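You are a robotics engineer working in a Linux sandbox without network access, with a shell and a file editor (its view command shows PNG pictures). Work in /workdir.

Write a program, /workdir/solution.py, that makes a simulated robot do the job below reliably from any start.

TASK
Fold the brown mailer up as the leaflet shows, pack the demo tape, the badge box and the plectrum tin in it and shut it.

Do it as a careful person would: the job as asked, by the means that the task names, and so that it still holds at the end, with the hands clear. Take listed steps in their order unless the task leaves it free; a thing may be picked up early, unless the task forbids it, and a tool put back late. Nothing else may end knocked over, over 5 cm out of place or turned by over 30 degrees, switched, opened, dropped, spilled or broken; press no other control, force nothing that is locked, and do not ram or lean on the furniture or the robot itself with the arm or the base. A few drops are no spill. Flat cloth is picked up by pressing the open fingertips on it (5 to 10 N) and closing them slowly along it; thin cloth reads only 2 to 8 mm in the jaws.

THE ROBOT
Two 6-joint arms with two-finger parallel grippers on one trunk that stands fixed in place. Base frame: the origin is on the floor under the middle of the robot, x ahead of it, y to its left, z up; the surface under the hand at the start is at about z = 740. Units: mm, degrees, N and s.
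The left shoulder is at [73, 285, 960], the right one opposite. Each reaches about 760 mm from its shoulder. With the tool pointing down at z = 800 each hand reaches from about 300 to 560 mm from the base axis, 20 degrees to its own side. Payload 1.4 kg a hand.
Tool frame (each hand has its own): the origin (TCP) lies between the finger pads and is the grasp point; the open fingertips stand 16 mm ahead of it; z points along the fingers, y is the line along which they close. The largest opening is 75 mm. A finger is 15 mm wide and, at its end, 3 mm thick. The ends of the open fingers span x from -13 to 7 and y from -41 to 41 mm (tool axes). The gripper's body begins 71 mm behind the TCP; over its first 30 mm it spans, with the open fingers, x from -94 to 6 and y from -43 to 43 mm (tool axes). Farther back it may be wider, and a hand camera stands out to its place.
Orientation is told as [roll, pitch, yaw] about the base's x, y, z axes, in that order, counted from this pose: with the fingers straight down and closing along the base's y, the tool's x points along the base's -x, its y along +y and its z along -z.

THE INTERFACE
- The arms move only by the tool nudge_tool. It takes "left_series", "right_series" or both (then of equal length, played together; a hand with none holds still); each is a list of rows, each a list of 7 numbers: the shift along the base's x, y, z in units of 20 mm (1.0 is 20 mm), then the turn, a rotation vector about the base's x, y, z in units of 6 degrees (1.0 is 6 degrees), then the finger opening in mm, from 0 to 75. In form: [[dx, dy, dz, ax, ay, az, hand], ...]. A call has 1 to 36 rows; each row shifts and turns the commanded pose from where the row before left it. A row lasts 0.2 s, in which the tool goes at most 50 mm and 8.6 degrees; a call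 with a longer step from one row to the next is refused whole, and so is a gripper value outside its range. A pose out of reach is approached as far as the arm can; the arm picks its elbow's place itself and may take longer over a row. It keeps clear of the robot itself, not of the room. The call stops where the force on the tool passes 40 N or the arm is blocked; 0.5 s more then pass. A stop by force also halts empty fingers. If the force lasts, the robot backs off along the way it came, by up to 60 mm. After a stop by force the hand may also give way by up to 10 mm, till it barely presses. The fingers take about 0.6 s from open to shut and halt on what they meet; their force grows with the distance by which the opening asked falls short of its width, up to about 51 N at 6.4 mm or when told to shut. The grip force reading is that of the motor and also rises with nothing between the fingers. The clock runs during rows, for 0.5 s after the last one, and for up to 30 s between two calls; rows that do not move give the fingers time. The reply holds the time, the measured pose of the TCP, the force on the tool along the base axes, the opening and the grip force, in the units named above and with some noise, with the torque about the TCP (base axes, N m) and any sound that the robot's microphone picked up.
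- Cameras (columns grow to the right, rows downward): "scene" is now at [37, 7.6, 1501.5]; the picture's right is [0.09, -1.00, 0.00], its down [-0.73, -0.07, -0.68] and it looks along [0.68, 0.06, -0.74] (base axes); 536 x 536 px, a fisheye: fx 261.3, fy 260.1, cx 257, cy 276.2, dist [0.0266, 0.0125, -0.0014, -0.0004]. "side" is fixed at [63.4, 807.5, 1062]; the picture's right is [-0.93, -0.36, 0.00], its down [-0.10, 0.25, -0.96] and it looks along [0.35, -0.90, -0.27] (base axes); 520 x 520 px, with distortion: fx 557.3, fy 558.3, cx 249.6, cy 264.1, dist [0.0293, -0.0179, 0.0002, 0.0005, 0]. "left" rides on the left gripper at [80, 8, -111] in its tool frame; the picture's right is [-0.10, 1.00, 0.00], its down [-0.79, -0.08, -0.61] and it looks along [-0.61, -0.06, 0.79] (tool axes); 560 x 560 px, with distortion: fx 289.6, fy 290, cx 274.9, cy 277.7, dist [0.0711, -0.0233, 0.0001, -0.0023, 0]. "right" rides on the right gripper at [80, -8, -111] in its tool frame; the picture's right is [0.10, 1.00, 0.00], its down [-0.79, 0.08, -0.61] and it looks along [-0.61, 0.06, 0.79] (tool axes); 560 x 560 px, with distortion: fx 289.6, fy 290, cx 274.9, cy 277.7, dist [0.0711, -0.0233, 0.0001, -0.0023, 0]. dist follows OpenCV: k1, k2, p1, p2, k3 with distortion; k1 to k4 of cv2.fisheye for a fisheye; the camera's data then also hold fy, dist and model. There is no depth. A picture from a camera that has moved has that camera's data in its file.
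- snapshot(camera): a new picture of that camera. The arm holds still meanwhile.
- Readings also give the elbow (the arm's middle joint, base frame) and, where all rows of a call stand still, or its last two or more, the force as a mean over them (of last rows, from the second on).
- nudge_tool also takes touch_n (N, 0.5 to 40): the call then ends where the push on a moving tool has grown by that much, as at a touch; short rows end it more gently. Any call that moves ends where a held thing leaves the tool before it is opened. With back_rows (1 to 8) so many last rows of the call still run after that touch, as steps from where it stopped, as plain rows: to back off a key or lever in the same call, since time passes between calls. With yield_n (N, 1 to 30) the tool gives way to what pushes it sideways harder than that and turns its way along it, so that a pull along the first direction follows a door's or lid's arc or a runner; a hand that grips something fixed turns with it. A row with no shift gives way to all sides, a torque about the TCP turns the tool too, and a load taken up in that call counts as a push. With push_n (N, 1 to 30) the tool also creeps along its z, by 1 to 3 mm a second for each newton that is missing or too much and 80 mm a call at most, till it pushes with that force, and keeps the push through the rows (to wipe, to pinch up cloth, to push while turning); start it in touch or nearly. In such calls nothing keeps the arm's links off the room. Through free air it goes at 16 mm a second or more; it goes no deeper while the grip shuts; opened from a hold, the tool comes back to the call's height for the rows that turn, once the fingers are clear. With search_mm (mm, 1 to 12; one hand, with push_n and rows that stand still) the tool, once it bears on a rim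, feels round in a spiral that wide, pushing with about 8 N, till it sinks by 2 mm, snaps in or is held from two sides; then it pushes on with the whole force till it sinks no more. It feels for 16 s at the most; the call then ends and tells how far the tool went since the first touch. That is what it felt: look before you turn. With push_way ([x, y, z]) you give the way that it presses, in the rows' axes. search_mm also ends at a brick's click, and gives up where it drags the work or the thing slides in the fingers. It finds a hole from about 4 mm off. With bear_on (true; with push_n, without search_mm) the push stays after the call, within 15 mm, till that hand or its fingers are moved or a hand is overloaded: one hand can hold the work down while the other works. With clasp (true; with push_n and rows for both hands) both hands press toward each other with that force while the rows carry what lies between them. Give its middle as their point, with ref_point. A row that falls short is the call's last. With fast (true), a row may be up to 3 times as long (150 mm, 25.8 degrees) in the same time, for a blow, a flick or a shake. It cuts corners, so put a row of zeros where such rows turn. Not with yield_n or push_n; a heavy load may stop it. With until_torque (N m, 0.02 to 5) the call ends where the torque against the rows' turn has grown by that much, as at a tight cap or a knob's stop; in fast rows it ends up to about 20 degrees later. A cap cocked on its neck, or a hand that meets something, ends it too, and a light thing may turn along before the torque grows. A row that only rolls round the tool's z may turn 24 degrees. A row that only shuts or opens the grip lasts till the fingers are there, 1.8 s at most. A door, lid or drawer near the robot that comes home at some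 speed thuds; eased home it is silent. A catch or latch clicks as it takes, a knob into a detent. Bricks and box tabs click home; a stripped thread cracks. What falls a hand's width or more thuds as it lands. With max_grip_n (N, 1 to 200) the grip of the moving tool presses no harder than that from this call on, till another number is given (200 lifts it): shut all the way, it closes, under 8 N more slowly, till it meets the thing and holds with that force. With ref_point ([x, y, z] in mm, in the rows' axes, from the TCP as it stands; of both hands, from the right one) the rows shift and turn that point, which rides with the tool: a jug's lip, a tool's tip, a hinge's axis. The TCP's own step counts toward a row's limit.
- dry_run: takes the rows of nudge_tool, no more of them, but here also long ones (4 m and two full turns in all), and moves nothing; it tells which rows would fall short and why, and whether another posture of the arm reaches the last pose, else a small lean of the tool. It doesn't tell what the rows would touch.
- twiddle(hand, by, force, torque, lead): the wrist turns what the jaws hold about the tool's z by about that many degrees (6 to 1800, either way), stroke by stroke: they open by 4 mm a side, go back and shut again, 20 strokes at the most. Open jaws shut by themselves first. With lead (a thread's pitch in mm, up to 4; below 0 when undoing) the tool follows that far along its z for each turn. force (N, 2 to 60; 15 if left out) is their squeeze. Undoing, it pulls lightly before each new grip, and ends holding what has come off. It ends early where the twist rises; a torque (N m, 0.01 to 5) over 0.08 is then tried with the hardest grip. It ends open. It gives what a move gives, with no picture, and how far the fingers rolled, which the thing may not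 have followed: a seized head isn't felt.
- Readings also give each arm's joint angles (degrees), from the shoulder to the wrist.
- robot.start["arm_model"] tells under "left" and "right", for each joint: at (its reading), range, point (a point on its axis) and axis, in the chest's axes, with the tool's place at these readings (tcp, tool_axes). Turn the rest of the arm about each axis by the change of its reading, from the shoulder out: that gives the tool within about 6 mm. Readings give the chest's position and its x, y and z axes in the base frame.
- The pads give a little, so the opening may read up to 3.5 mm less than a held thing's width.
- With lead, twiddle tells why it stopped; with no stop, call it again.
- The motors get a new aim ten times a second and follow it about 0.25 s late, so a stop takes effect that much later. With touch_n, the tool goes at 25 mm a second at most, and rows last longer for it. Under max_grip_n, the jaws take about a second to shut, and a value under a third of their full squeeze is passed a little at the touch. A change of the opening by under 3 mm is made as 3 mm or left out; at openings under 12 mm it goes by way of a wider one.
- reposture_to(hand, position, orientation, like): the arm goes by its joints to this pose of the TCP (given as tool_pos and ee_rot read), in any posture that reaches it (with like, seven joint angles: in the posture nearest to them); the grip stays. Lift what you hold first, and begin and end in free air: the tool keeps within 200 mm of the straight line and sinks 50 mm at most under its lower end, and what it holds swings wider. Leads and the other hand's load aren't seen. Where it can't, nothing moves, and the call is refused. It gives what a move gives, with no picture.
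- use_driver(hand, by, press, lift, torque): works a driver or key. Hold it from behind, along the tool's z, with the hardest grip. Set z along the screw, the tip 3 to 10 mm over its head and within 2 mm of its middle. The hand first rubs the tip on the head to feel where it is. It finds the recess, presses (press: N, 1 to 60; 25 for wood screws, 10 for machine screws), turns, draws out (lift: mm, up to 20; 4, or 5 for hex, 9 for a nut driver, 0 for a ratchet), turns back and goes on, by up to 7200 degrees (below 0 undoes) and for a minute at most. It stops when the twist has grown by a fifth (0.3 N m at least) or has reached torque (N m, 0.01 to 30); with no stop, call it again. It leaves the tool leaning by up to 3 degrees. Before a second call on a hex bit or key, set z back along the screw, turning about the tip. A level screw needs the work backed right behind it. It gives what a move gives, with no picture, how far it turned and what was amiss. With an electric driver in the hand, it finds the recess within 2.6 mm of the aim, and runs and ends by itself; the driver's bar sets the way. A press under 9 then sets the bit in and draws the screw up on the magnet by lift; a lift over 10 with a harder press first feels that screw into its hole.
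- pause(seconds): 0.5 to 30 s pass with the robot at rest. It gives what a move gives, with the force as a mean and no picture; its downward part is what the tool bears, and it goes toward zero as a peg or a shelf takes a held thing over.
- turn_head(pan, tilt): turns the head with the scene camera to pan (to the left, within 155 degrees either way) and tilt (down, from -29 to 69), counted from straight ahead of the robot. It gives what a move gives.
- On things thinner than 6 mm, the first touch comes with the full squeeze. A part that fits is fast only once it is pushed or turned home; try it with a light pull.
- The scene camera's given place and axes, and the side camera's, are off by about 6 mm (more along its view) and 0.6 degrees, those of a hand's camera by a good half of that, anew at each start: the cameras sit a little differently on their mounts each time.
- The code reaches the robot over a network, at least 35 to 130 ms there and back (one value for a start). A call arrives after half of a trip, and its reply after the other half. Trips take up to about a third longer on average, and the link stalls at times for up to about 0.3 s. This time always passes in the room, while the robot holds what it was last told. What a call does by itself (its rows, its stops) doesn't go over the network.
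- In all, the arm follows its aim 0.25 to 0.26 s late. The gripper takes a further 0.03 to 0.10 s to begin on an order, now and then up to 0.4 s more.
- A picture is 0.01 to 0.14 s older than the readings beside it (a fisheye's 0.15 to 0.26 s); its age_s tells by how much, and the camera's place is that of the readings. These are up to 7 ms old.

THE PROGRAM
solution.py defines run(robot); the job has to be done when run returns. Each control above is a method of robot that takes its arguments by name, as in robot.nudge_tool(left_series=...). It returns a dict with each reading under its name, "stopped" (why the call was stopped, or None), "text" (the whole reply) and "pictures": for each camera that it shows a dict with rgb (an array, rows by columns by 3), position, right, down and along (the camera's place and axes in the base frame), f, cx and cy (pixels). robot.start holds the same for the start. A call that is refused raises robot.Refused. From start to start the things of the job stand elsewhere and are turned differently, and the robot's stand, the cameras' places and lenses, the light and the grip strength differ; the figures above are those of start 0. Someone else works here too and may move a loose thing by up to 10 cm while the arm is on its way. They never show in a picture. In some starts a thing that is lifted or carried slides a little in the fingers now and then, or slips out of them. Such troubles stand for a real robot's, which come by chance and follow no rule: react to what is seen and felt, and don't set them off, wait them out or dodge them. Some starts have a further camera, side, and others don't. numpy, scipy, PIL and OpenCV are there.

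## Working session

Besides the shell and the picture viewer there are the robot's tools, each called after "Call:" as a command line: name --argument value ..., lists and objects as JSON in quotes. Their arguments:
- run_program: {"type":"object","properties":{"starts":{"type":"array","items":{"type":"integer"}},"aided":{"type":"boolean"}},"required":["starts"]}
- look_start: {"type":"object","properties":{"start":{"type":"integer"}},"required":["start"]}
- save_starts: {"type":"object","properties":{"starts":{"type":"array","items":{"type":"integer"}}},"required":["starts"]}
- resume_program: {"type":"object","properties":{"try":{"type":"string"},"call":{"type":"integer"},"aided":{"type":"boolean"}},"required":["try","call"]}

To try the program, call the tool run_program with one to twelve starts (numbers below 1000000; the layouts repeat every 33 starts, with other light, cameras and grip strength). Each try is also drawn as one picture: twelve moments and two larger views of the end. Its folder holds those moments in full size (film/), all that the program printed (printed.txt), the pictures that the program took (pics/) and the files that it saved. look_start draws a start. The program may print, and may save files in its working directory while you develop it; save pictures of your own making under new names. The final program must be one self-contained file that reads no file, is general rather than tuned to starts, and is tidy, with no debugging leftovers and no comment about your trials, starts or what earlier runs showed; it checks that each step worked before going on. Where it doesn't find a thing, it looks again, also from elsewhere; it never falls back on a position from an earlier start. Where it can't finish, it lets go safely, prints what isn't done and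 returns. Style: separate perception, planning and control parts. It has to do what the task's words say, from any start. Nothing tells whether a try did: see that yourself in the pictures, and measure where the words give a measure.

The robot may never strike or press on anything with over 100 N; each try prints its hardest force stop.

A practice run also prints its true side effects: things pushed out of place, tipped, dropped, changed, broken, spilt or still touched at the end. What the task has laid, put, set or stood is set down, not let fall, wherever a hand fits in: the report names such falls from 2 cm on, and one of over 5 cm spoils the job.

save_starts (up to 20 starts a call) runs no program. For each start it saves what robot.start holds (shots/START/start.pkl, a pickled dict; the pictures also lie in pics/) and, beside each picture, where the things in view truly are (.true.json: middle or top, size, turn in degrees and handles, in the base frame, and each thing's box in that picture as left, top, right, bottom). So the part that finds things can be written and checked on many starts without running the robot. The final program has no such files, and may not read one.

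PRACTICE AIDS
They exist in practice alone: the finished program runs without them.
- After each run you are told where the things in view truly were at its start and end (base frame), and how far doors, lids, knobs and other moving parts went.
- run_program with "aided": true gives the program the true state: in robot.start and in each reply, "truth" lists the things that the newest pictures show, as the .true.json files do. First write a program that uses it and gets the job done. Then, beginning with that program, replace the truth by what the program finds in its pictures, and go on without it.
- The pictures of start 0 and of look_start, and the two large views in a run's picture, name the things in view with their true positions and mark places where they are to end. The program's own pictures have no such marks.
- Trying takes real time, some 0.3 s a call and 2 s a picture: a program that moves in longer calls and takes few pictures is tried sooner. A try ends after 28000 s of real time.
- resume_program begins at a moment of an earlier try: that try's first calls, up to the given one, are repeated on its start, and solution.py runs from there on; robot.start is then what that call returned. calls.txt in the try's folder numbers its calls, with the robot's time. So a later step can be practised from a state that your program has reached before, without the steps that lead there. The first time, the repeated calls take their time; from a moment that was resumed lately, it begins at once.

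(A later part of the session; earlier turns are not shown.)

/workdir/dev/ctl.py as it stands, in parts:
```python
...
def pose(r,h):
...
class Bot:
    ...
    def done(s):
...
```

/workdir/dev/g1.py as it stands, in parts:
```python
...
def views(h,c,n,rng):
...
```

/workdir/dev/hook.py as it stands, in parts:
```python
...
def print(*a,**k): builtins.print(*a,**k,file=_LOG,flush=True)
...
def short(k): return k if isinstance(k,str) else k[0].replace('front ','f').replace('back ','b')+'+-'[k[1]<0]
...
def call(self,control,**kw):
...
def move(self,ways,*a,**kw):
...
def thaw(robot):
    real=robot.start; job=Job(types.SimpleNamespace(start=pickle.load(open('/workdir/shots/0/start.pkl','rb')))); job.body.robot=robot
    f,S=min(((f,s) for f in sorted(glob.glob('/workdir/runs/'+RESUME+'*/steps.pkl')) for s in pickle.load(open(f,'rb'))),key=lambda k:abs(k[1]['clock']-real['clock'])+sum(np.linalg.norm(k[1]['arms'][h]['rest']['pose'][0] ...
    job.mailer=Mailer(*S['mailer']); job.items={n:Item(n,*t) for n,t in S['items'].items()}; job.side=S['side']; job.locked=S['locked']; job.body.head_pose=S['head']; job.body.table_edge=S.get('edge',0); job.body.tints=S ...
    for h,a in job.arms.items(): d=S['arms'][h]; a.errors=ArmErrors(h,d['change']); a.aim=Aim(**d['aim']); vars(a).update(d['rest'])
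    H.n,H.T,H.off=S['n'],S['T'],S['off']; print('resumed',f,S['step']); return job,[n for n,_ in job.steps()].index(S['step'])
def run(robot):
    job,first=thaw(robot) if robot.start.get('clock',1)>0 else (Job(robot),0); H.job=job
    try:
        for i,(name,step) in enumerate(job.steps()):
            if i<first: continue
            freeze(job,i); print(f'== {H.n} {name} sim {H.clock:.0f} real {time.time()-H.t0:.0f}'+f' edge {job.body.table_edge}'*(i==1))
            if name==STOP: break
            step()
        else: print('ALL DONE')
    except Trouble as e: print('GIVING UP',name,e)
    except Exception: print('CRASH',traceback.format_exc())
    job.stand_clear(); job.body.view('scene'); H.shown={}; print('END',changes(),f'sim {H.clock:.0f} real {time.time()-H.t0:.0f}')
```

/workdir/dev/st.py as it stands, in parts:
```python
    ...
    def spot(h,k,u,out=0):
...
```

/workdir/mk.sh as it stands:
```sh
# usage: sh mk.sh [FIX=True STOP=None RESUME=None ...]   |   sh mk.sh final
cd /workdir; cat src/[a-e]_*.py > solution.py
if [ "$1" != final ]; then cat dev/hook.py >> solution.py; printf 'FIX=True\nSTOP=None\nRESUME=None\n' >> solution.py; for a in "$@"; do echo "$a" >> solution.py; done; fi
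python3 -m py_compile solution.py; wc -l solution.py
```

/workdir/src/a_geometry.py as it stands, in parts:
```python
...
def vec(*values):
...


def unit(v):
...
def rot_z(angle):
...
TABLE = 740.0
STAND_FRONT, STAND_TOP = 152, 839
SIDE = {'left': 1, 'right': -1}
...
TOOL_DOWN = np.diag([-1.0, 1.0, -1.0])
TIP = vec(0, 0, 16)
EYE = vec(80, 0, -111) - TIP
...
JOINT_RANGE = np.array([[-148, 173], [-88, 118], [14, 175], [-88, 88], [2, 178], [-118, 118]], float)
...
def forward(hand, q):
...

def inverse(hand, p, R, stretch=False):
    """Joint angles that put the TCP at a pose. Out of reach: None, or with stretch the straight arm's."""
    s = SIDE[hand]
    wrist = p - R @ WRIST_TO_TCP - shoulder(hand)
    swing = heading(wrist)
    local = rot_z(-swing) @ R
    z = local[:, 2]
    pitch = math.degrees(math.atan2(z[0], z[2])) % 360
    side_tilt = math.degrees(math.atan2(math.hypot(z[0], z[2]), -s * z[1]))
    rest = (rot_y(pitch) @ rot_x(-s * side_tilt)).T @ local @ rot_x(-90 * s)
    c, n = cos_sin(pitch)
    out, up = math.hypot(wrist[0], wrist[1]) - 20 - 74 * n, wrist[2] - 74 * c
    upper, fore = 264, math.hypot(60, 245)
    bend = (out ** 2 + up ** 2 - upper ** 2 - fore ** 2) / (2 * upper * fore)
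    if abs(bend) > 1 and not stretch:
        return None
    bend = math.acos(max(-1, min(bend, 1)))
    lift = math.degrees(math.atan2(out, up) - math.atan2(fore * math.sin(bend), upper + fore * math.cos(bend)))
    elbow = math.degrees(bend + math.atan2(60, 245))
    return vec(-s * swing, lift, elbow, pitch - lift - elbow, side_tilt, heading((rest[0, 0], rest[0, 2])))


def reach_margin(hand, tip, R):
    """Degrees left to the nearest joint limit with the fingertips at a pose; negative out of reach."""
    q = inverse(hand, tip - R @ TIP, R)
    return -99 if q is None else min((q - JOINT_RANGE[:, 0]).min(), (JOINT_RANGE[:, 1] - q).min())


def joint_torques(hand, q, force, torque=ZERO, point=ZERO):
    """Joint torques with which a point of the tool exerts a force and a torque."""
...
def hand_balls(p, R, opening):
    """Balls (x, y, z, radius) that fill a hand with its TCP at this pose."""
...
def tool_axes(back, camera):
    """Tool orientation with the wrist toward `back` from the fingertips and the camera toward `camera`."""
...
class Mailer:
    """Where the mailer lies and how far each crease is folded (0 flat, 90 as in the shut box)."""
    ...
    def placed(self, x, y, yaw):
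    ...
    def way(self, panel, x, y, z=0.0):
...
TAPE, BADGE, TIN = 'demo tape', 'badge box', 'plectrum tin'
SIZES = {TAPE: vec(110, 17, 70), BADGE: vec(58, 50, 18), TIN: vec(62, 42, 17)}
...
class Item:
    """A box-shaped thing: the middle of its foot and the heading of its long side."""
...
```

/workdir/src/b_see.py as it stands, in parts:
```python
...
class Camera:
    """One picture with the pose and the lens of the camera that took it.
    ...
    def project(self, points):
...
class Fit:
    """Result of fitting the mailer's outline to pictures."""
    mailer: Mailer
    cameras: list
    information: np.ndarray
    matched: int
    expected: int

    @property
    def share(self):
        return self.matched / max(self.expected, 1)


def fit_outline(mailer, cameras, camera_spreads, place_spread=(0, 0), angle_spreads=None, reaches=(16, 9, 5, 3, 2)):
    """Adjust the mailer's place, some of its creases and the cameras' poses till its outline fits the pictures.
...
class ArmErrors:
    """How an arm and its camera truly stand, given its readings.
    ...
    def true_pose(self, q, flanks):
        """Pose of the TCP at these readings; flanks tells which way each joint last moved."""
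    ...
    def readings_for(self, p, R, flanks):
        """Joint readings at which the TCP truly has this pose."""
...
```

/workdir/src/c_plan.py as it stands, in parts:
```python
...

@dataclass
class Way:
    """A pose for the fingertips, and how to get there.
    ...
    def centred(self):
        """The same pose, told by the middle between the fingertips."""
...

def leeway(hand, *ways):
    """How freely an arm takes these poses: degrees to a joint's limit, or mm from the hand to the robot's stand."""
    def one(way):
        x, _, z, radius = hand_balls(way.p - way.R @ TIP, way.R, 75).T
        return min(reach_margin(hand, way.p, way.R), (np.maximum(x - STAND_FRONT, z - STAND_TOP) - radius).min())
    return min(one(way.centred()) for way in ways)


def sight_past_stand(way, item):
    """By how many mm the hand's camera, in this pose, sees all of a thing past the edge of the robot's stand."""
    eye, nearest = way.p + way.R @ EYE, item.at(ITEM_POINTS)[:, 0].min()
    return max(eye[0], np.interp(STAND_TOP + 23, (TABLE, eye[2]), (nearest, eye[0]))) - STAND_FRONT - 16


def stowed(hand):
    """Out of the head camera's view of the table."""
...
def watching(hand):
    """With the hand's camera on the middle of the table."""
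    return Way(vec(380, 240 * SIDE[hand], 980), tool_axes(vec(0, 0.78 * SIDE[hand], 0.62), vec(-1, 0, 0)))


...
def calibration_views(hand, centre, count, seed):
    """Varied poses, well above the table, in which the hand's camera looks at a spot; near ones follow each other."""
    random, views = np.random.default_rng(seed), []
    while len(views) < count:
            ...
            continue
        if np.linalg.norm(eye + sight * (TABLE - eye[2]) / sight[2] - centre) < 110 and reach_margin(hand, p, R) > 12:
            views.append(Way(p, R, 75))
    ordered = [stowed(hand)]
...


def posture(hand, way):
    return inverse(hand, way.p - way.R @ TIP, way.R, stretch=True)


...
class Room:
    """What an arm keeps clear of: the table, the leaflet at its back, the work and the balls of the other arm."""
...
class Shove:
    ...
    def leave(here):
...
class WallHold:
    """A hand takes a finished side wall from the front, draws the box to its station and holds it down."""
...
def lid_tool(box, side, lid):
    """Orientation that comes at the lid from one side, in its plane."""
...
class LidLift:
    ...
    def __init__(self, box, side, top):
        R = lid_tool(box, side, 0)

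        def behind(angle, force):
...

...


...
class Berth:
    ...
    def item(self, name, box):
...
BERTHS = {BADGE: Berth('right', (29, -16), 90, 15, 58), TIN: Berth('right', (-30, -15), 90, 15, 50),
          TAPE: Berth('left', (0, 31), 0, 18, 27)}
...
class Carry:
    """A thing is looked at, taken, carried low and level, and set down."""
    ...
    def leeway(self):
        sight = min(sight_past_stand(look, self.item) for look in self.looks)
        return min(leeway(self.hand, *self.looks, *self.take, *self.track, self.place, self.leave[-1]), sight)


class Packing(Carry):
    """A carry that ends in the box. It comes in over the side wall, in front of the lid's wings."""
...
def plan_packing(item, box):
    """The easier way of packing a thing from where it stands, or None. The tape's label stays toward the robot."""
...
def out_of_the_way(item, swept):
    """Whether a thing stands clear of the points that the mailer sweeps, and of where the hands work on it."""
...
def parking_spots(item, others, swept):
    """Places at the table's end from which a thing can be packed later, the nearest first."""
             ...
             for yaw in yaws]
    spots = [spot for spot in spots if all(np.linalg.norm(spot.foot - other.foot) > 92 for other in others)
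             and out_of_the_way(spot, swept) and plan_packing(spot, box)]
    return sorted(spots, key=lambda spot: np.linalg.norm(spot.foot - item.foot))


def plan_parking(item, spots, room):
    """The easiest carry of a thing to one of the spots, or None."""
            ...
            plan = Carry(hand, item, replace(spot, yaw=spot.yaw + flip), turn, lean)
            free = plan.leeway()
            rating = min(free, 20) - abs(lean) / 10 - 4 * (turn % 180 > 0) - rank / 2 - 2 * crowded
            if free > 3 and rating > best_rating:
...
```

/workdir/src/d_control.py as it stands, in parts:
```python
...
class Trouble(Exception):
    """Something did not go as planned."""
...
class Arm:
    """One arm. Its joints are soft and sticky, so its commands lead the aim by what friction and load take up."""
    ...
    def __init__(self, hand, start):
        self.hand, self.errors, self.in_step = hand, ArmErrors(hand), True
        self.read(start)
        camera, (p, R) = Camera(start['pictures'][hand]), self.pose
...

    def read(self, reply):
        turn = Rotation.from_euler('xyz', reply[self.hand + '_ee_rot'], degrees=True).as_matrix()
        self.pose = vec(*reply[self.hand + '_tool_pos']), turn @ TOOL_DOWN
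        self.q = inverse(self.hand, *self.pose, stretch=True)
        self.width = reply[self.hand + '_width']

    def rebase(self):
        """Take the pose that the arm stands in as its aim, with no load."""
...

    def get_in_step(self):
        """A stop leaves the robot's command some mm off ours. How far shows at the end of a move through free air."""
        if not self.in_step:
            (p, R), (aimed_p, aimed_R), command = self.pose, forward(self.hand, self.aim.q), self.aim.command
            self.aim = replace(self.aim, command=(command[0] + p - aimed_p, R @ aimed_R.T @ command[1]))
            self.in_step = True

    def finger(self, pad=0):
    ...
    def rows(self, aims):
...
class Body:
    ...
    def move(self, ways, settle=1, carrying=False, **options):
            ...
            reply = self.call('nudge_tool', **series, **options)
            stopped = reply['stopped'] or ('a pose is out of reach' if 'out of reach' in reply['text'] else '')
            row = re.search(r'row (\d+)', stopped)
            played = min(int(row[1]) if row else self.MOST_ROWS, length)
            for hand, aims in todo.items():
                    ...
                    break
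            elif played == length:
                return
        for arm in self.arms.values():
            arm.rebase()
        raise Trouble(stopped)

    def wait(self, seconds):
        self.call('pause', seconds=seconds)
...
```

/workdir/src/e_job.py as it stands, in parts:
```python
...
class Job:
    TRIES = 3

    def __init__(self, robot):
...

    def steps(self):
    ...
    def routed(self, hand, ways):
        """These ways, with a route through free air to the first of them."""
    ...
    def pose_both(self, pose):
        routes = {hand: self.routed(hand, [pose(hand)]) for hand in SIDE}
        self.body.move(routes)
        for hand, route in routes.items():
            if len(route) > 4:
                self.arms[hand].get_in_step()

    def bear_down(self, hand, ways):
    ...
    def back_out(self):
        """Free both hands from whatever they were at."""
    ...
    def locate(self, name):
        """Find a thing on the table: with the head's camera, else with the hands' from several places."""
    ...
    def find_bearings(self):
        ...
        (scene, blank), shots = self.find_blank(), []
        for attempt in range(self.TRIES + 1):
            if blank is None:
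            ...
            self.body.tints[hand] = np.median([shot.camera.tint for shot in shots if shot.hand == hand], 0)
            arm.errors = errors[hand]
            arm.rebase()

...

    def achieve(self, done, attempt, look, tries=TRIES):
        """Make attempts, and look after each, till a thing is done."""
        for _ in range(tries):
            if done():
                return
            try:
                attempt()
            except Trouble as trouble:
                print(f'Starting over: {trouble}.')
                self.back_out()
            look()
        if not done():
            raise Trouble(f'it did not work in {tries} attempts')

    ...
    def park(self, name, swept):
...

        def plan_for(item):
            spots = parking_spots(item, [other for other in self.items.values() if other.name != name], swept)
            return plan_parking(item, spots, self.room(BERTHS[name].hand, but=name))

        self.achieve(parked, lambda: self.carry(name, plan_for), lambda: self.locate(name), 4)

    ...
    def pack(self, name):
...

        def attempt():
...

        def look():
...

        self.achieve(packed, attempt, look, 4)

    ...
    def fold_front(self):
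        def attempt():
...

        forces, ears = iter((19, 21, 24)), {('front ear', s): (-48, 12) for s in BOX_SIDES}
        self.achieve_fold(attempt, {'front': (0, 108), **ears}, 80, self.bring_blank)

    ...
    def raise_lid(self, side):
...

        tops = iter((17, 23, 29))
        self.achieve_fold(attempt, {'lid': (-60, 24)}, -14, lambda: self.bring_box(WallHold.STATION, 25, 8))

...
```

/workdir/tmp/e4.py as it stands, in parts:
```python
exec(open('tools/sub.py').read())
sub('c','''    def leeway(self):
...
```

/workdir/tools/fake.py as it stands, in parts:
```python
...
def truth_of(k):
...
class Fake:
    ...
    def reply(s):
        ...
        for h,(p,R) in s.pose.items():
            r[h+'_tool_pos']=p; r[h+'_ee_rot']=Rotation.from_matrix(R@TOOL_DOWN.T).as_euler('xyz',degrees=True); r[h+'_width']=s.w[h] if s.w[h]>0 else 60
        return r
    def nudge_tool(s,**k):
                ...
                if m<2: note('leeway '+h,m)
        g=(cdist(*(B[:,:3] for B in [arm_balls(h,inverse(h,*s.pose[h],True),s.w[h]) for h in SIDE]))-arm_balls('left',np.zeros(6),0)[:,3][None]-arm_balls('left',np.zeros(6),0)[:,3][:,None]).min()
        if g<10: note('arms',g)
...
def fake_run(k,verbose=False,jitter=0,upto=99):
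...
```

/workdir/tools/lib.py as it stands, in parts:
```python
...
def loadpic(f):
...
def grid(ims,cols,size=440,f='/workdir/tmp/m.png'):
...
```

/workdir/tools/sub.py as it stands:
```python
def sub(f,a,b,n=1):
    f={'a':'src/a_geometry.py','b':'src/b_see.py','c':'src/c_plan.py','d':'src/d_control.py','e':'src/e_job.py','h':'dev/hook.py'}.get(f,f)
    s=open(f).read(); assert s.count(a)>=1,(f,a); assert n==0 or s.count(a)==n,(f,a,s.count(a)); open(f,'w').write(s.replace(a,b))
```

```bash
cd /workdir && cat > tmp/e.py <<'EOF'
exec(open('tools/sub.py').read())
sub('a','''def inverse(hand, p, R, stretch=False):
    """Joint angles that put the TCP at a pose. Out of reach: None, or with stretch the straight arm's."""''','''def inverse(hand, p, R):
    """Joint angles that put the TCP at a pose; out of reach, those of the straight arm."""''')
sub('a','''    if abs(bend) > 1 and not stretch:
        return None
''','')
sub('a','''def reach_margin(hand, tip, R):
    """Degrees left to the nearest joint limit with the fingertips at a pose; negative out of reach."""
    q = inverse(hand, tip - R @ TIP, R)
    return -99 if q is None else min((q - JOINT_RANGE[:, 0]).min(), (JOINT_RANGE[:, 1] - q).min())


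''','')
for k in 'bcd':
    f=glob.glob(f'src/{k}_*.py')[0]; s=open(f).read(); open(f,'w').write(s.replace(', stretch=True',''))
sub('b','''@dataclass
class Shot:''','''ARM_ERRORS = {hand: ArmErrors(hand) for hand in SIDE}


@dataclass
class Shot:''')
sub('c','''def leeway(hand, *ways):
    """How freely an arm takes these poses: degrees to a joint's limit, or mm from the hand to the robot's stand."""
    def one(way):
        x, _, z, radius = hand_balls(way.p - way.R @ TIP, way.R, 75).T
        return min(reach_margin(hand, way.p, way.R), (np.maximum(x - STAND_FRONT, z - STAND_TOP) - radius).min())
    return min(one(way.centred()) for way in ways)
''','''def leeway(hand, *ways):
    """How freely an arm takes these poses: degrees to a joint's limit, or mm from the hand to the robot's stand.

    Beyond the arm's reach it is less by the mm that are missing.
    """
    def one(p, R):
        q = ARM_ERRORS[hand].readings_for(p, R, 0)
        joints = min((q - JOINT_RANGE[:, 0]).min(), (JOINT_RANGE[:, 1] - q).min())
        if joints < 1.5:
            joints -= np.linalg.norm(ARM_ERRORS[hand].true_pose(q, 0)[0] - p)
        x, _, z, radius = hand_balls(*forward(hand, q), 75).T
        return min(joints, (np.maximum(x - STAND_FRONT, z - STAND_TOP) - radius).min())
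    return min(one(way.centred().p - way.R @ TIP, way.R) for way in ways)
''')
sub('c','''        if np.linalg.norm(eye + sight * (TABLE - eye[2]) / sight[2] - centre) < 110 and reach_margin(hand, p, R) > 12:
            views.append(Way(p, R, 75))''','''        view, spot = Way(p, R, 75), eye + sight * (TABLE - eye[2]) / sight[2]
        if np.linalg.norm(spot - centre) < 110 and leeway(hand, view) > 12:
            views.append(view)''')
sub('d','''        self.hand, self.errors, self.in_step = hand, ArmErrors(hand), True
''','''        self.hand, self.in_step = hand, True
''')
sub('d','''    def read(self, reply):
''','''    @property
    def errors(self):
        return ARM_ERRORS[self.hand]

    def read(self, reply):
''')
sub('d','''        self.width = reply[self.hand + '_width']
''','''        self.width, self.joints = reply[self.hand + '_width'], list(reply[self.hand + '_joint angles'])
''')
sub('d','''    def get_in_step(self):
        """A stop leaves the robot's command some mm off ours. How far shows at the end of a move through free air."""
        if not self.in_step:
            (p, R), (aimed_p, aimed_R), command = self.pose, forward(self.hand, self.aim.q), self.aim.command
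            self.aim = replace(self.aim, command=(command[0] + p - aimed_p, R @ aimed_R.T @ command[1]))
            self.in_step = True
''','''    def fell_short(self):
        """The robot's command has stayed behind ours by about as much as the arm has."""
        (p, R), (aimed_p, aimed_R), command = self.pose, forward(self.hand, self.aim.q), self.aim.command
        self.aim = replace(self.aim, command=(command[0] + p - aimed_p, R @ aimed_R.T @ command[1]))
        self.in_step = False
''')
sub('d','''            stopped = reply['stopped'] or ('a pose is out of reach' if 'out of reach' in reply['text'] else '')
            row = re.search(r'row (\\d+)', stopped)
''','''            stopped, short = reply['stopped'], re.search(r'out of reach.*?short by ([\\d.]+)', reply['text'])
            row = re.search(r'row (\\d+)', stopped or (short[0] if short else ''))
''')
sub('d','''                    break
            elif played == length:
                return
        for arm in self.arms.values():
            arm.rebase()
        raise Trouble(stopped)
''','''                    break
                continue
            for hand in todo if short else ():
                self.arms[hand].fell_short()
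            if short and float(short[1]) > 20:
                break
            if played == length:
                return
        for arm in self.arms.values():
            arm.rebase()
        raise Trouble(stopped or 'a pose is out of reach')

    def get_in_step(self):
        """Rows are steps, and a stop leaves the robot's command some mm off ours. In free air it can be set anew."""
        for hand, arm in self.arms.items():
            p, R = arm.aim.command
            if not arm.in_step:
                with suppress(Trouble):
                    angles = Rotation.from_matrix(R @ TOOL_DOWN.T).as_euler('xyz', degrees=True).tolist()
                    reply = self.call('reposture_to', hand=hand, position=p.tolist(), orientation=angles, like=arm.joints)
                    arm.in_step = not reply['stopped']
''')
sub('e','''        routes = {hand: self.routed(hand, [pose(hand)]) for hand in SIDE}
        self.body.move(routes)
        for hand, route in routes.items():
            if len(route) > 4:
                self.arms[hand].get_in_step()
''','''        self.body.move({hand: self.routed(hand, [pose(hand)]) for hand in SIDE})
        self.body.get_in_step()
''')
sub('e','''            arm.errors = errors[hand]
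''','''            ARM_ERRORS[hand] = errors[hand]
''')
sub('h',"a.errors=ArmErrors(h,d['change'])","ARM_ERRORS[h]=ArmErrors(h,d['change'])")
EOF
sed -i '1i import glob' tmp/e.py; python3 tmp/e.py; grep -n 'reach_margin\|stretch' src/*.py tools/*.py dev/hook.py | cut -c1-120
sed -i "s/inverse(h,\*s.pose\[h\],True)/inverse(h,*s.pose[h])/; s/r\[h+'_tool_pos'\]=p; /r[h+'_tool_pos']=p; r[h+'_joint angles']=[0]*7; /" tools/fake.py
python3 - <<'EOF'
exec(open('/workdir/tools/lib.py').read())
st=pickle.load(open('/workdir/shots/0/start.pkl','rb')); print([k for k in st if 'joint' in k], type(st['left_joint angles']))
for h in SIDE: print(posture(h,watching(h)),posture(h,stowed(h)))
S=pickle.load(open('/workdir/runs/095_start25/steps.pkl','rb'))[-1]
for h in SIDE: ARM_ERRORS[h]=ArmErrors(h,S['arms'][h]['change'])
m=Mailer(*S['mailer']).placed(409,-1,-95); w=WallHold(m,1,False); print([leeway('right',x) for x in w.approach+w.hold])
m=m.placed(414,0,-93); w=WallHold(m,1,False); print([leeway('right',x) for x in w.approach+w.hold])
EOF
```

```text
['left_joint angles', 'right_joint angles'] <class 'list'>
[-12.8   27.67  82.71  85.19  40.24 -20.06] [-20.32  -9.19  83.67  75.51  90.     0.  ]
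[-12.8   27.67  82.71  85.19  40.24 -20.06] [-20.32  -9.19  83.67  75.51  90.     0.  ]
[np.float64(2.2364642955566296), np.float64(34.83501114239047), np.float64(35.181385846943385), np.float64(35.181385846943385)]
[np.float64(2.178131897009848), np.float64(34.73393192181928), np.float64(35.181385846943385), np.float64(35.181385846943385)]
```

```bash
cd /workdir && cat > tools/mc.py <<'EOF'
# Monte Carlo of arm errors over the fixed strokes: python3 tools/mc.py n [first_step last_step]
src=open('/workdir/tools/fake.py').read().split("if __name__")[0]; exec(src)
from multiprocessing import Pool
def sample(h,rng):
    c=np.zeros(len(ArmErrors.TYPICAL)); z=rng.normal(0,1,6)*(.35,.25,.25,2.6,1.9,2.6)+(0,.1,0,.6,0,.4); c[:6]=z
    c[18:21]=(2.8*(z[3]-.6)+rng.normal(0,3.5),rng.normal(0,1.5),rng.normal(0,2)); return ArmErrors(h,c)
SRC=open('/workdir/src/e_job.py').read().split('\n')
def tag():
    fs=[f for f in inspect.stack(0) if f.filename.endswith('e_job.py') and f.function not in ('achieve','play','visit','routed','run','<lambda>','<dictcomp>','achieve_fold','prepared_attempt','bear_down')]
    k=re.findall(r'(?:stroke|plan|hold)\.(?!hand)(\w+)',SRC[fs[0].lineno-1]); st=[f.function for f in fs if f.function not in('attempt','look')]
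    return '/'.join(st[::-1][:1]+st[:1]+k[-1:])
def note(*a): pass
_plan=Arm.plan
def plan(self,ways):
    try: aims=_plan(self,ways)
    except Trouble: W[tag()+' '+self.hand,'fail']=1; raise
    d=0;s=99
    for a in aims:
        qc=inverse(self.hand,*a.command); lim=(qc<JOINT_RANGE[:,0]+1.6)|(qc>JOINT_RANGE[:,1]-1.6)
        if lim.any():
            qq=np.clip(a.q,JOINT_RANGE[:,0]+2,JOINT_RANGE[:,1]-2); p,R=self.errors.true_pose(qq,a.flanks); d=max(d,np.linalg.norm(p+R@TIP-a.p-a.R@TIP))
            if d>3: J.setdefault(tag()+' '+self.hand,set()).update(np.flatnonzero(lim)+1)
        x,_,z,r=hand_balls(*a.command,75).T; s=min(s,(np.maximum(x-STAND_FRONT,z-STAND_TOP)-r).min())
    if d>3: k=tag()+' '+self.hand,'short'; W[k]=max(W.get(k,0),d)
    if s<3: k=tag()+' '+self.hand,'stand'; W[k]=max(W.get(k,0),3-s)
    return aims
Arm.plan=plan; Room.route=_route
def one(i):
    global W,J; W={};J={}; rng=np.random.default_rng(1000+i)
    for h in SIDE: ARM_ERRORS[h]=sample(h,rng)
    import io,contextlib; o=io.StringIO()
    with contextlib.redirect_stdout(o): fake_run(i%33,False,1,99)
    return W,J,o.getvalue()
if __name__=='__main__':
    n=int(sys.argv[1]); A=collections.defaultdict(list); JJ=collections.defaultdict(set)
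    with Pool() as P:
        for i,(W,J,o) in enumerate(P.imap(one,range(n))):
            for k,v in W.items(): A[k].append(v)
            for k,v in J.items(): JJ[k]|=v
            if 'GAVE' in o: print(i,[l for l in o.split('\n') if 'GAVE' in l][0][:110])
    for k,v in sorted(A.items(),key=lambda kv:-sum(kv[1])-20*len(kv[1])*(kv[0][1]=='fail'))[:32]: print(*k,len(v),np.round(sorted(v)[::-1][:5]),[int(j) for j in JJ.get(k[0],())])
EOF
nproc; export OMP_NUM_THREADS=1 OPENBLAS_NUM_THREADS=1; time python3 tools/mc.py 66
```

```text
2
11 11 GAVE UP make room for it the right hand does not reach [ 380. -253.  990.]
12 12 GAVE UP make room for it it did not work in 4 attempts
32 32 GAVE UP make room for it it did not work in 4 attempts
62 29 GAVE UP make room for it it did not work in 4 attempts
65 32 GAVE UP make room for it it did not work in 4 attempts
fold_wing/raise_lid/approach left fail 12 [1 1 1 1 1] [4]
fold_side/pose_both right short 25 [14. 14. 13. 13. 12.] [4]
fold_side/fold_side right short 25 [14. 14. 13. 13. 12.] [4]
fold_wing/pose_both right short 25 [14. 14. 13. 13. 12.] [4]
shut/pose_both right short 25 [14. 14. 13. 13. 12.] [4]
fold_flap/pose_both right short 25 [14. 14. 13. 13. 12.] [4]
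pack/pose_both right short 25 [14. 14. 13. 13. 12.] [4]
fold_ears/pose_both right short 25 [14. 14. 13. 13. 12.] [4]
make_room/pose_both right short 25 [14. 14. 13. 13. 12.] [4]
fold_front/pose_both right short 25 [14. 14. 13. 13. 12.] [4]
fold_back/pose_both right short 25 [14. 14. 13. 13. 12.] [4]
pack/pack right short 25 [14. 14. 13. 13. 12.] [4]
fold_wing/raise_lid/approach left short 16 [22. 19. 19. 16. 14.] [4]
pack/pose_both left short 17 [23. 20. 15. 14. 14.] [4]
fold_side/pose_both left short 17 [23. 20. 14. 14. 13.] [4]
fold_side/fold_side left short 17 [23. 20. 14. 14. 13.] [4]
fold_wing/pose_both left short 17 [23. 20. 14. 14. 13.] [4]
fold_flap/pose_both left short 17 [23. 20. 14. 14. 13.] [4]
make_room/pose_both left short 17 [23. 20. 14. 14. 13.] [4]
shut/pose_both left short 17 [23. 20. 14. 14. 13.] [4]
fold_ears/pose_both left short 17 [23. 20. 14. 14. 13.] [4]
fold_front/pose_both left short 17 [23. 20. 14. 14. 13.] [4]
fold_back/pose_both left short 17 [23. 20. 14. 14. 13.] [4]
pack/drag right short 17 [10. 10.  9.  9.  8.] [4]
fold_ears/drag right short 16 [10. 10.  9.  9.  8.] [4]
fold_side/drag right short 16 [10. 10.  9.  9.  8.] [4]
fold_back/fold_back left short 12 [20. 14. 13. 11.  8.] [4]
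fold_back/fold_back right short 9 [14. 14. 13. 13. 12.] [4]
fold_flap/fold_flap/approach right short 14 [9. 8. 8. 7. 6.] [4]
fold_ears/fold_ears/approach right short 14 [8. 8. 7. 7. 6.] [4]
fold_ears/drag left short 7 [19. 16. 11. 10. 10.] [4]
fold_front/shove/approach left short 7 [16. 16. 10.  9.  7.] [4]
real	6m25.648s
user	12m36.605s
sys	0m0.708s
```

```bash
cd /workdir && cat > tools/marg.py <<'EOF'
# nominal joint margins per stroke: python3 tools/marg.py starts...
exec(open('/workdir/tools/mc.py').read().split("def plan(self")[0])
M={}
def plan(self,ways):
    aims=_plan(self,ways); k=tag()+' '+self.hand
    for i,a in enumerate(aims):
        qc=inverse(self.hand,*a.command); m=np.minimum(qc-JOINT_RANGE[:,0],JOINT_RANGE[:,1]-qc); m=np.minimum(m,np.minimum(a.q-JOINT_RANGE[:,0],JOINT_RANGE[:,1]-a.q))
        x,_,z,r=hand_balls(*a.command,75).T; s=(np.maximum(x-STAND_FRONT,z-STAND_TOP)-r).min()
        for j,v in [*enumerate(m,1),('stand',s/2)]:
            if v<(10 if j!=3 else 18) and v<M.get((k,j),(99,))[0]: M[k,j]=(round(v),f'{i+1}/{len(aims)}',np.round(a.p+a.R@TIP))
    return aims
Arm.plan=plan; Room.route=_route
for k in map(int,sys.argv[1:]): fake_run(k)
for k,v in sorted(M.items(),key=lambda kv:kv[1][0]):
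    if 'pose_both' not in k[0] or 'make_room' in k[0]: print(*k,*v)
EOF
python3 - <<'EOF'
exec(open('/workdir/tools/lib.py').read())
for p,b in [((380,240,980),(0,.78,.62)),((365,240,980),(-.1,.78,.62)),((355,240,975),(-.1,.78,.62)),((345,240,975),(-.12,.78,.62)),((365,240,970),(-.08,.72,.68)),((350,240,980),(-.12,.72,.68))]:
    w=Way(vec(*p),tool_axes(vec(*b),vec(-1,0,0))); eye=w.p+w.R@EYE; s=w.R@(-.61,0,.79); print(p,b,posture('left',w),eye,eye+s*(780-eye[2])/s[2])
EOF
python3 tools/marg.py 0 1
```

```text
(380, 240, 980) (0, 0.78, 0.62) [-12.8   27.67  82.71  85.19  40.24 -20.06] [ 300.    339.42 1059.03] [646.25 -11.61 780.  ]
(365, 240, 980) (-0.1, 0.78, 0.62) [-14.49  18.61  94.63  75.78  38.82 -16.05] [ 272.72  332.67 1053.66] [688.68 -11.61 780.  ]
(355, 240, 975) (-0.1, 0.78, 0.62) [-14.92  16.87  98.11  74.57  38.89 -16.73] [ 262.72  332.67 1048.66] [671.08  -5.32 780.  ]
(345, 240, 975) (-0.12, 0.78, 0.62) [-15.62  13.82 101.91  72.93  38.68 -16.47] [ 250.39  331.22 1047.51] [673.46  -5.32 780.  ]
(365, 240, 970) (-0.08, 0.72, 0.68) [-12.6   18.08  94.86  73.68  43.55 -13.45] [ 275.03  327.35 1052.5 ] [636.05  38.82 780.  ]
(350, 240, 980) (-0.12, 0.72, 0.68) [-13.6   12.43  99.57  72.43  43.13 -12.54] [ 255.3   324.66 1059.96] [657.14  28.24 780.  ]
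fold_wing/raise_lid/approach left 4 0 14/20 [565. 180. 871.]
make_room/pose_both left 4 2 9/10 [380. 240. 980.]
make_room/pose_both right 4 2 9/10 [ 380. -240.  980.]
fold_back/fold_back left 4 2 14/15 [380. 240. 980.]
fold_side/fold_side left 4 2 19/20 [380. 240. 980.]
fold_side/fold_side right 4 2 19/20 [ 380. -240.  980.]
pack/pack right 4 2 10/11 [ 380. -240.  980.]
fold_back/fold_back right 4 2 14/15 [ 380. -240.  980.]
fold_ears/pinch left 4 3 1/20 [376. 227. 971.]
fold_ears/drag left 4 3 1/10 [377. 256. 988.]
fold_ears/pinch right 4 3 1/20 [ 376. -227.  971.]
fold_front/shove/approach left 4 4 1/25 [373. 229. 969.]
fold_back/pinch left 4 4 1/19 [377. 234. 970.]
fold_back/fold_back/overfold right stand 4 1/2 [337.  -2. 847.]
fold_ears/drag right 4 4 1/10 [ 377. -256.  988.]
fold_ears/fold_ears/approach right 4 4 1/25 [ 376. -234.  974.]
fold_ears/fold_ears/approach left 4 4 1/25 [376. 234. 974.]
fold_side/drag right 4 4 1/10 [ 377. -256.  988.]
fold_side/pinch left 4 4 1/18 [374. 218. 969.]
pack/drag right 4 4 1/10 [ 377. -256.  988.]
fold_wing/fold_wing/approach left 4 4 1/15 [393. 234. 971.]
fold_wing/wall_held/approach left 4 4 1/27 [379. 233. 973.]
fold_flap/wall_held/approach left 4 4 1/27 [379. 233. 973.]
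fold_back/fold_back/overfold left stand 4 1/2 [337.   2. 847.]
fold_front/shove/approach right 4 5 1/22 [ 387. -234.  965.]
fold_front/shove/leave left stand 5 2/7 [284. 177. 743.]
fold_ears/fold_ears left 4 5 1/19 [377. 236. 968.]
fold_side/pinch right 4 5 1/18 [ 382. -228.  970.]
pack/seen_after right 4 5 1/9 [ 397. -269.  961.]
pack/seen_after left 4 5 1/17 [379. 253. 972.]
fold_wing/wall_held/approach right 4 5 1/21 [ 379. -230.  971.]
fold_wing/fold_wing/approach right 4 5 1/15 [ 393. -234.  971.]
fold_flap/fold_flap/approach right 4 5 1/15 [ 390. -222.  982.]
shut/shut/approach right 4 5 1/16 [ 392. -217.  980.]
fold_back/pinch right 4 5 1/19 [ 377. -234.  970.]
fold_front/fold_front/approach left 4 6 1/11 [375. 237. 965.]
fold_ears/fold_ears right 4 6 1/19 [ 377. -236.  968.]
pack/pinch left 4 6 1/18 [375. 220. 969.]
fold_front/fold_front/approach right 4 6 1/11 [ 375. -237.  965.]
fold_front/shove/approach left stand 7 24/25 [286. 166. 743.]
fold_back/fold_back/fold right stand 7 1/1 [337.  -2. 853.]
fold_back/fold_back/fold left stand 7 1/1 [337.   2. 853.]
fold_front/fold_front right 4 8 1/23 [ 381. -217.  971.]
fold_wing/wall_held/hold right stand 8 5/5 [413. -87. 797.]
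fold_wing/wall_held/hold left stand 8 5/5 [413.  87. 797.]
fold_flap/wall_held/hold left stand 8 5/5 [413.  87. 797.]
shut/shut left 4 8 1/25 [380. 235. 972.]
fold_front/fold_front left 4 8 1/23 [381. 217. 971.]
fold_back/fold_back/approach left 4 8 1/13 [383. 234. 970.]
fold_back/fold_back/approach right 4 9 1/13 [ 383. -234.  970.]
fold_side/fold_side/approach left 4 9 1/7 [380. 246. 954.]
fold_side/fold_side/approach right 4 9 1/7 [ 380. -246.  954.]
pack/seen_after left 3 17 2/2 [312. 447. 826.]
```

```bash
cd /workdir && cat > tmp/e.py <<'EOF'
exec(open('tools/sub.py').read())
sub('c',"Way(vec(380, 240 * SIDE[hand], 980), tool_axes(vec(0, 0.78 * SIDE[hand], 0.62), vec(-1, 0, 0)))","Way(vec(358, 240 * SIDE[hand], 978), tool_axes(vec(-0.1, 0.78 * SIDE[hand], 0.62), vec(-1, 0, 0)))")
sub('c',"        R = lid_tool(box, side, 0)\n","        R = rot_z(-6 * side) @ lid_tool(box, side, 0)\n")
EOF
python3 tmp/e.py; python3 tools/marg.py 0 1
cat > tmp/t.py <<'EOF'
exec(open('/workdir/tools/mc.py').read().split("if __name__")[0])
for i in map(int,sys.argv[1:]):
    W={};J={}; rng=np.random.default_rng(1000+i)
    for h in SIDE: ARM_ERRORS[h]=sample(h,rng); print(h,ARM_ERRORS[h].terms['zero'],ARM_ERRORS[h].terms['shift'])
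    job,_=fake_run(i%33,False,1,2); print(i,{n:(t.foot[:2],round(t.yaw)) for n,t in job.items.items()})
EOF
python3 tmp/t.py 11 12 32 62 65 | uniq
```

```text
fold_back/fold_back/overfold right stand 4 1/2 [337.  -2. 847.]
fold_back/fold_back/overfold left stand 4 1/2 [337.   2. 847.]
fold_front/shove/leave left stand 5 2/7 [284. 177. 743.]
make_room/pose_both left 4 7 4/9 [ 344.  320. 1039.]
make_room/pose_both right 4 7 4/9 [ 344. -320. 1039.]
fold_front/shove/approach left stand 7 23/24 [286. 166. 743.]
fold_back/fold_back/fold right stand 7 1/1 [337.  -2. 853.]
fold_ears/drag right 4 7 4/9 [ 344. -320. 1039.]
fold_side/drag right 4 7 4/9 [ 344. -320. 1039.]
pack/drag right 4 7 4/9 [ 344. -320. 1039.]
fold_back/fold_back/fold left stand 7 1/1 [337.   2. 853.]
fold_ears/drag left 4 7 4/9 [ 344.  320. 1039.]
fold_wing/wall_held/hold right stand 8 5/5 [413. -87. 797.]
fold_wing/wall_held/hold left stand 8 5/5 [413.  87. 797.]
fold_flap/wall_held/hold left stand 8 5/5 [413.  87. 797.]
pack/seen_after left 3 17 2/2 [312. 447. 826.]Traceback (most recent call last):
  File "/workdir/tmp/t.py", line 1, in <module>
    exec(open('/workdir/tools/mc.py').read().split("if __name__")[0])
    ~~~~^^^^^^^^^^^^^^^^^^^^^^^^^^^^^^^^^^^^^^^^^^^^^^^^^^^^^^^^^^^^^
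  File "<string>", line 2
    src=open('/workdir/tools/fake.py').read().split("
                                                    ^
SyntaxError: unterminated string literal (detected at line 2)
```

```bash
cd /workdir && sed -i '1s/.*/exec(open("\/workdir\/tools\/mc.py").read().rsplit("if __name__",1)[0])/' tmp/t.py && python3 tmp/t.py 11 12 32 62 65 | uniq
```

```text
left [-0.23  0.2  -0.45  1.39  2.9   1.59] [6.63 2.39 0.76]
right [ 0.08 -0.06  0.5  -5.9   1.44  0.28] [-16.79  -2.32  -2.11]
11 {'demo tape': (array([463., 470.]), -45), 'badge box': (array([ 499., -470.]), 0), 'plectrum tin': (array([ 439., -566.]), 1)}
left [-0.14  0.07  0.4  -5.56 -4.84  1.79] [-16.74  -0.95   0.95]
right [-0.35  0.73 -0.34  2.28 -0.47  0.73] [ 6.71  0.68 -6.12]
Starting over: there is no way to take the demo tape where it stands.
12 GAVE UP make room for it it did not work in 4 attempts
12 {'demo tape': (array([356., 215.]), -83), 'badge box': (array([ 355., -470.]), 180), 'plectrum tin': (array([ 535., -470.]), 0)}
left [ 0.01  0.53 -0.44  1.98  2.52  2.82] [11.33  0.28 -7.49]
right [-0.39  0.09  0.41  2.79 -3.05 -1.57] [12.9   0.07 -4.36]
Starting over: there is no way to take the badge box where it stands.
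32 GAVE UP make room for it it did not work in 4 attempts
32 {'demo tape': (array([282., 204.]), -56), 'badge box': (array([ 186., -470.]), 175), 'plectrum tin': (array([ 405., -522.]), -153)}
left [ 0.16  0.31 -0.03 -5.07  1.24  1.3 ] [-13.55  -2.69  -2.48]
right [-0.16 -0.02  0.02  2.97  0.35  2.43] [ 9.71 -2.09 -3.54]
Starting over: there is no way to take the demo tape where it stands.
29 GAVE UP make room for it it did not work in 4 attempts
62 {'demo tape': (array([306., 341.]), -87), 'badge box': (array([ 437., -159.]), 112), 'plectrum tin': (array([ 558., -236.]), -75)}
left [-0.25 -0.26  0.46 -1.12  4.62  3.58] [ 2.4   0.23 -0.7 ]
right [ 0.13  0.36  0.01  3.08  0.16 -0.81] [12.76 -0.35 -3.79]
Starting over: there is no way to take the badge box where it stands.
32 GAVE UP make room for it it did not work in 4 attempts
65 {'demo tape': (array([282., 204.]), -56), 'badge box': (array([ 186., -470.]), 175), 'plectrum tin': (array([ 405., -522.]), -153)}
```

```bash
cd /workdir && cat > tmp/t.py <<'EOF'
exec(open("/workdir/tools/mc.py").read().rsplit("if __name__",1)[0])
def why(h,w):
    w=w.centred(); q=ARM_ERRORS[h].readings_for(w.p-w.R@TIP,w.R,0); m=np.minimum(q-JOINT_RANGE[:,0],JOINT_RANGE[:,1]-q); x,_,z,r=hand_balls(*forward(h,q),75).T; s=(np.maximum(x-STAND_FRONT,z-STAND_TOP)-r).min()
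    return f'S{s:.0f}' if s<m.min() else f'q{m.argmin()+1}:{m.min():.0f}'
for i,name,p,yaw in ((12,TAPE,(356,215),-83),(62,TAPE,(306,341),-87),(32,TAPE,(282,204),-56),(32,BADGE,(186,-470),175)):
    rng=np.random.default_rng(1000+i)
    for h in SIDE: ARM_ERRORS[h]=sample(h,rng)
    it=Item(name,vec(*p,TABLE),yaw); h=BERTHS[name].hand; goal=Item(name,vec(427,470*SIDE[h],TABLE),-45 if name==TAPE else 0); rows=[]
    for turn,lean,flip in itertools.product((0,180) if name==TAPE else (0,90,180,270),(0,15,-15,30,-28,45),(0,) if name==TAPE else (0,180)):
        c=Carry(h,it,replace(goal,yaw=goal.yaw+flip),turn,lean); rows.append((c.leeway(),turn,lean,flip,[why(h,w) for w in (*c.looks,*c.take,*c.track,c.place,c.leave[-1])],[round(sight_past_stand(l,it)) for l in c.looks]))
    print(i,name)
    for r in sorted(rows,key=lambda r:-r[0])[:4]: print('  ',round(r[0]),*r[1:4],*r[4],r[5])
EOF
python3 tmp/t.py; python3 - <<'EOF'
exec(open('/workdir/tools/fake.py').read().split("if __name__")[0])
for n in SIZES: print(n,[(k,*map(int,truth_of(k)[n]['centre'][:2])) for k in range(33) if n in truth_of(k) and not 290<truth_of(k)[n]['centre'][0]<600],[k for k in range(33) if n not in truth_of(k)])
EOF
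```

```text
12 demo tape
   18 180 15 0 q3:19 q3:18 q4:44 q6:48 q4:45 q4:42 q4:36 q4:39 q4:24 [104, 105]
   15 180 0 0 q3:31 q3:29 q4:37 q4:43 q4:39 q4:35 q4:27 q4:30 q4:15 [107, 108]
   14 0 -28 0 q3:16 q3:14 q6:30 q6:30 q6:32 q6:31 q6:26 q6:26 q6:25 [110, 113]
   12 0 -15 0 q3:13 q3:12 q6:24 q6:24 q6:26 q6:25 q6:21 q6:21 q6:21 [113, 116]
62 demo tape
   18 0 -28 0 S18 S24 q4:32 q4:39 q4:37 q4:40 q6:26 q6:26 q6:25 [63, 64]
   14 0 -15 0 S14 S18 q4:38 q4:45 q4:41 q6:34 q6:21 q6:21 q6:21 [64, 65]
   11 0 0 0 q3:15 q3:11 q4:41 q3:43 q6:36 q6:26 q6:15 q6:15 q6:14 [66, 68]
   7 180 0 0 q3:12 q3:7 q6:30 q6:30 q6:36 q4:36 q4:28 q4:31 q4:15 [62, 62]
32 demo tape
   16 180 -15 0 S20 S20 q4:34 q4:40 q4:38 q4:36 q4:28 q4:31 q4:16 [32, 30]
   7 180 0 0 S13 S7 q3:46 q3:43 q3:49 q4:46 q4:38 q4:41 q4:25 [15, 15]
   6 180 -28 0 q4:11 q4:20 q4:22 q4:27 q4:27 q4:25 q4:17 q4:20 q4:6 [46, 44]
   -2 180 15 0 S9 S2 q3:34 q3:30 q3:39 q6:52 q6:45 q6:45 q4:32 [-2, -2]
32 badge box
   -14 0 -15 180 q4:37 S30 S17 S17 q4:42 q4:32 q4:16 q4:21 q4:8 [-4, -14]
   -30 0 -28 0 q4:26 q4:35 S19 S19 q4:25 q4:48 q6:-30 q6:-30 q6:-30 [47, 29]
   -31 0 -28 180 q4:26 q4:35 S19 S19 q4:28 q4:15 q4:-16 q4:-12 q4:-21 [47, 29]
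   -32 0 -15 0 q4:37 S30 S17 S17 q4:40 q6:43 q6:-32 q6:-32 q6:-32 [-4, -14]
demo tape [(32, 282, 204)] []
badge box [(2, 287, -526), (4, 223, -347), (8, 272, -245), (20, 274, -334), (26, 252, -240), (28, 290, -343), (30, 261, -300), (32, 186, -470)] []
plectrum tin [(8, 244, -351), (10, 213, -385), (19, 659, -475), (23, 237, -252), (24, 608, -230), (28, 635, -273)] []
```

```bash
cd /workdir && python3 - <<'EOF'
exec(open('/workdir/tools/lib.py').read())
fs=sorted(glob.glob('runs/095_start22/pics/*scene.png'))
ims=[cv2.imread(f)[:,:,::-1] for f in (fs[1],'shots/32/pics/000_scene.png')]
c=Camera(loadpic(fs[1])); im=ims[0].copy()
for y in range(-600,601,100): cv2.circle(im,tuple(np.int32(c.project(vec(152,y,839)))),2,(255,0,0),-1)
grid([im,ims[1]],2,536)
EOF
cat > tmp/t2.py <<'EOF'
exec(open('/workdir/tmp/t.py').read().split('for i,name')[0])
rng=np.random.default_rng(1012)
for h in SIDE: ARM_ERRORS[h]=sample(h,rng)
box=Mailer(*WallHold.STATION)
for x,yaw in ((355,-45),(427,-45),(463,-65),(427,-25)):
    c=Packing(Item(TAPE,vec(x,470,TABLE),yaw),box); print(x,yaw,*[why('left',w) for w in (*c.looks,*c.take,*c.track,c.place,c.leave[-1])])
EOF
python3 tmp/t2.py
```

```text
355 -45 q3:22 q3:22 q4:40 q6:41 q6:39 q6:38 q6:36 q4:21 q4:19 q4:9 q4:29 q4:4
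427 -45 q3:35 q3:36 q4:35 q4:40 q4:40 q6:38 q6:36 q4:21 q4:19 q4:9 q4:29 q4:4
463 -65 q6:23 q6:25 q4:22 q4:27 q6:28 q6:31 q6:36 q4:21 q4:19 q4:9 q4:29 q4:4
427 -25 q3:41 q3:42 q4:42 q4:48 q4:45 q4:43 q6:36 q4:21 q4:19 q4:9 q4:29 q4:4
```

View /workdir/tmp/m.png

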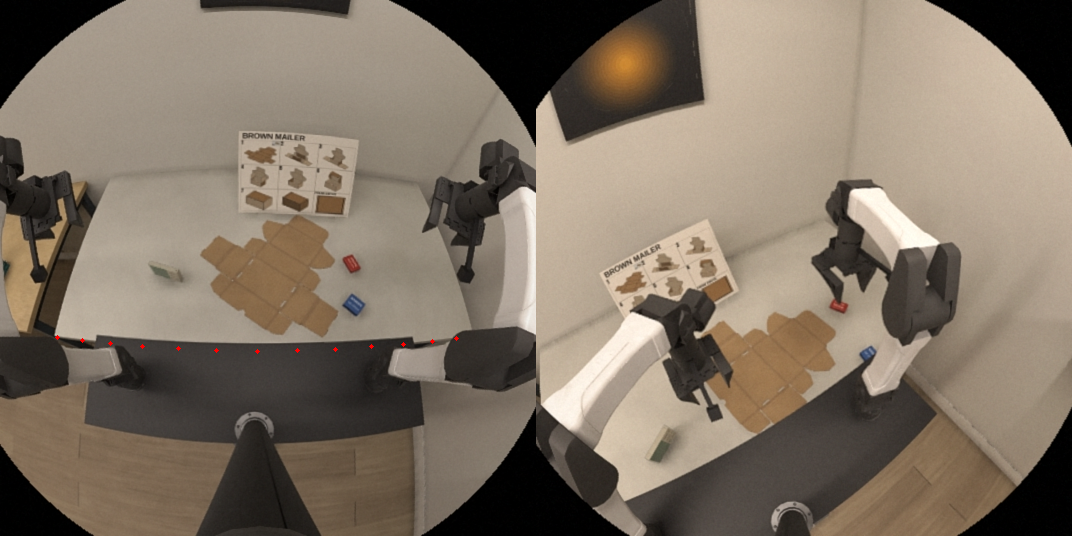

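```bash
cd /workdir && cat > tmp/e.py <<'EOF'
exec(open('tools/sub.py').read())
sub('c','''        return min(leeway(self.hand, *self.looks, *self.take, *self.track, self.place, self.leave[-1]), sight)
''','''        return min(leeway(self.hand, *self.looks, *self.take, *self.track[:3]), sight)
''')
sub('c','''    spots = [spot for spot in spots if all(np.linalg.norm(spot.foot - other.foot) > 92 for other in others)
             and out_of_the_way(spot, swept) and plan_packing(spot, box)]
    return sorted(spots, key=lambda spot: np.linalg.norm(spot.foot - item.foot))
''','''    spots = [spot for spot in vacant(spots, others) if out_of_the_way(spot, swept) and plan_packing(spot, box)]
    return sorted(spots, key=lambda spot: np.linalg.norm(spot.foot - item.foot))


def stopovers(item, others):
    """Places within easier reach, for a thing that no single carry brings to a parking spot."""
    toward = unit(vec(400, 440 * SIDE[BERTHS[item.name].hand], TABLE) - item.foot)
    return vacant([Item(item.name, item.foot + distance * rot_z(swerve) @ toward, item.yaw)
                   for distance in (110, 60) for swerve in (0, 40, -40)], others)


def vacant(spots, others):
    return [spot for spot in spots if all(np.linalg.norm(spot.foot - other.foot) > 92 for other in others)]
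''')
sub('c','''            free = plan.leeway()
''','''            free = min(plan.leeway(), leeway(hand, plan.leave[-1]) + 5)
''')
sub('e','''            spots = parking_spots(item, [other for other in self.items.values() if other.name != name], swept)
            return plan_parking(item, spots, self.room(BERTHS[name].hand, but=name))
''','''            others = [other for other in self.items.values() if other.name != name]
            room = self.room(BERTHS[name].hand, but=name)
            return (plan_parking(item, parking_spots(item, others, swept), room)
                    or plan_parking(item, stopovers(item, others), room))
''')
sub('e','''lambda: self.locate(name), 4)''','''lambda: self.locate(name), 5)''')
EOF
python3 tmp/e.py
cat > tmp/t3.py <<'EOF'
exec(open("/workdir/tools/mc.py").read().rsplit("if __name__",1)[0])
def two(a):
    global W,J; W={};J={}; k,i=a; rng=np.random.default_rng(1000+i)
    for h in SIDE: ARM_ERRORS[h]=sample(h,rng)
    import io,contextlib; o=io.StringIO(); t=time.time()
    with contextlib.redirect_stdout(o): job,r=fake_run(k,False,1,2)
    return k,i,r.n,round(time.time()-t),o.getvalue().strip().split('\n')[0][:100],{k:round(v) for k,v in W.items() if v>7 or k[1]=='fail'}
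with Pool() as P:
    for r in P.imap(two,[(k,i) for k in (19,24,28,32,4,10,23,26,2) for i in (11,12,32,62,65,3)]):
        if r[4] or r[5] or r[2]>40: print(*r)
EOF
export OMP_NUM_THREADS=1 OPENBLAS_NUM_THREADS=1; time python3 tmp/t3.py
```

```text
real	0m52.200s
user	1m42.002s
sys	0m0.487s
```

```bash
cd /workdir && cat > tmp/e.py <<'EOF'
exec(open('tools/sub.py').read())
sub('e','''    def achieve(self, done, attempt, look, tries=TRIES):
        """Make attempts, and look after each, till a thing is done."""
        for _ in range(tries):
            if done():
                return
            try:
                attempt()
            except Trouble as trouble:
                print(f'Starting over: {trouble}.')
                self.back_out()
            look()
''','''    def goes_well(self, action):
        """Do something; at a trouble, free the hands."""
        try:
            action()
        except Trouble as trouble:
            print(f'Starting over: {trouble}.')
            self.back_out()
            return False
        return True

    def achieve(self, done, attempt, look, tries=TRIES):
        """Make attempts, and look after each, till a thing is done."""
        for _ in range(tries):
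            if done():
                return
            self.goes_well(attempt)
            if not self.goes_well(look):
                look()
''')
sub('e','    TRIES = 3\n','    TRIES = 4\n')
sub('e','forces, ears = iter((19, 21, 24)),','forces, ears = iter((19, 21, 24, 24)),')
sub('e','tops = iter((17, 23, 29))','tops = iter((17, 23, 29, 29))')
sub('e','self.achieve(packed, attempt, look, 4)','self.achieve(packed, attempt, look, 5)')
sub('e','for attempt in range(self.TRIES + 1):','for attempt in range(self.TRIES):')
EOF
python3 tmp/e.py; sh mk.sh FIX=False; python3 tools/fake.py 99 0 22 32
```

```text
2431 solution.py
start 0 771
start 22 775
start 32 756 
   ('leeway right', 'pose_both', 'pose_both:49') 2
```

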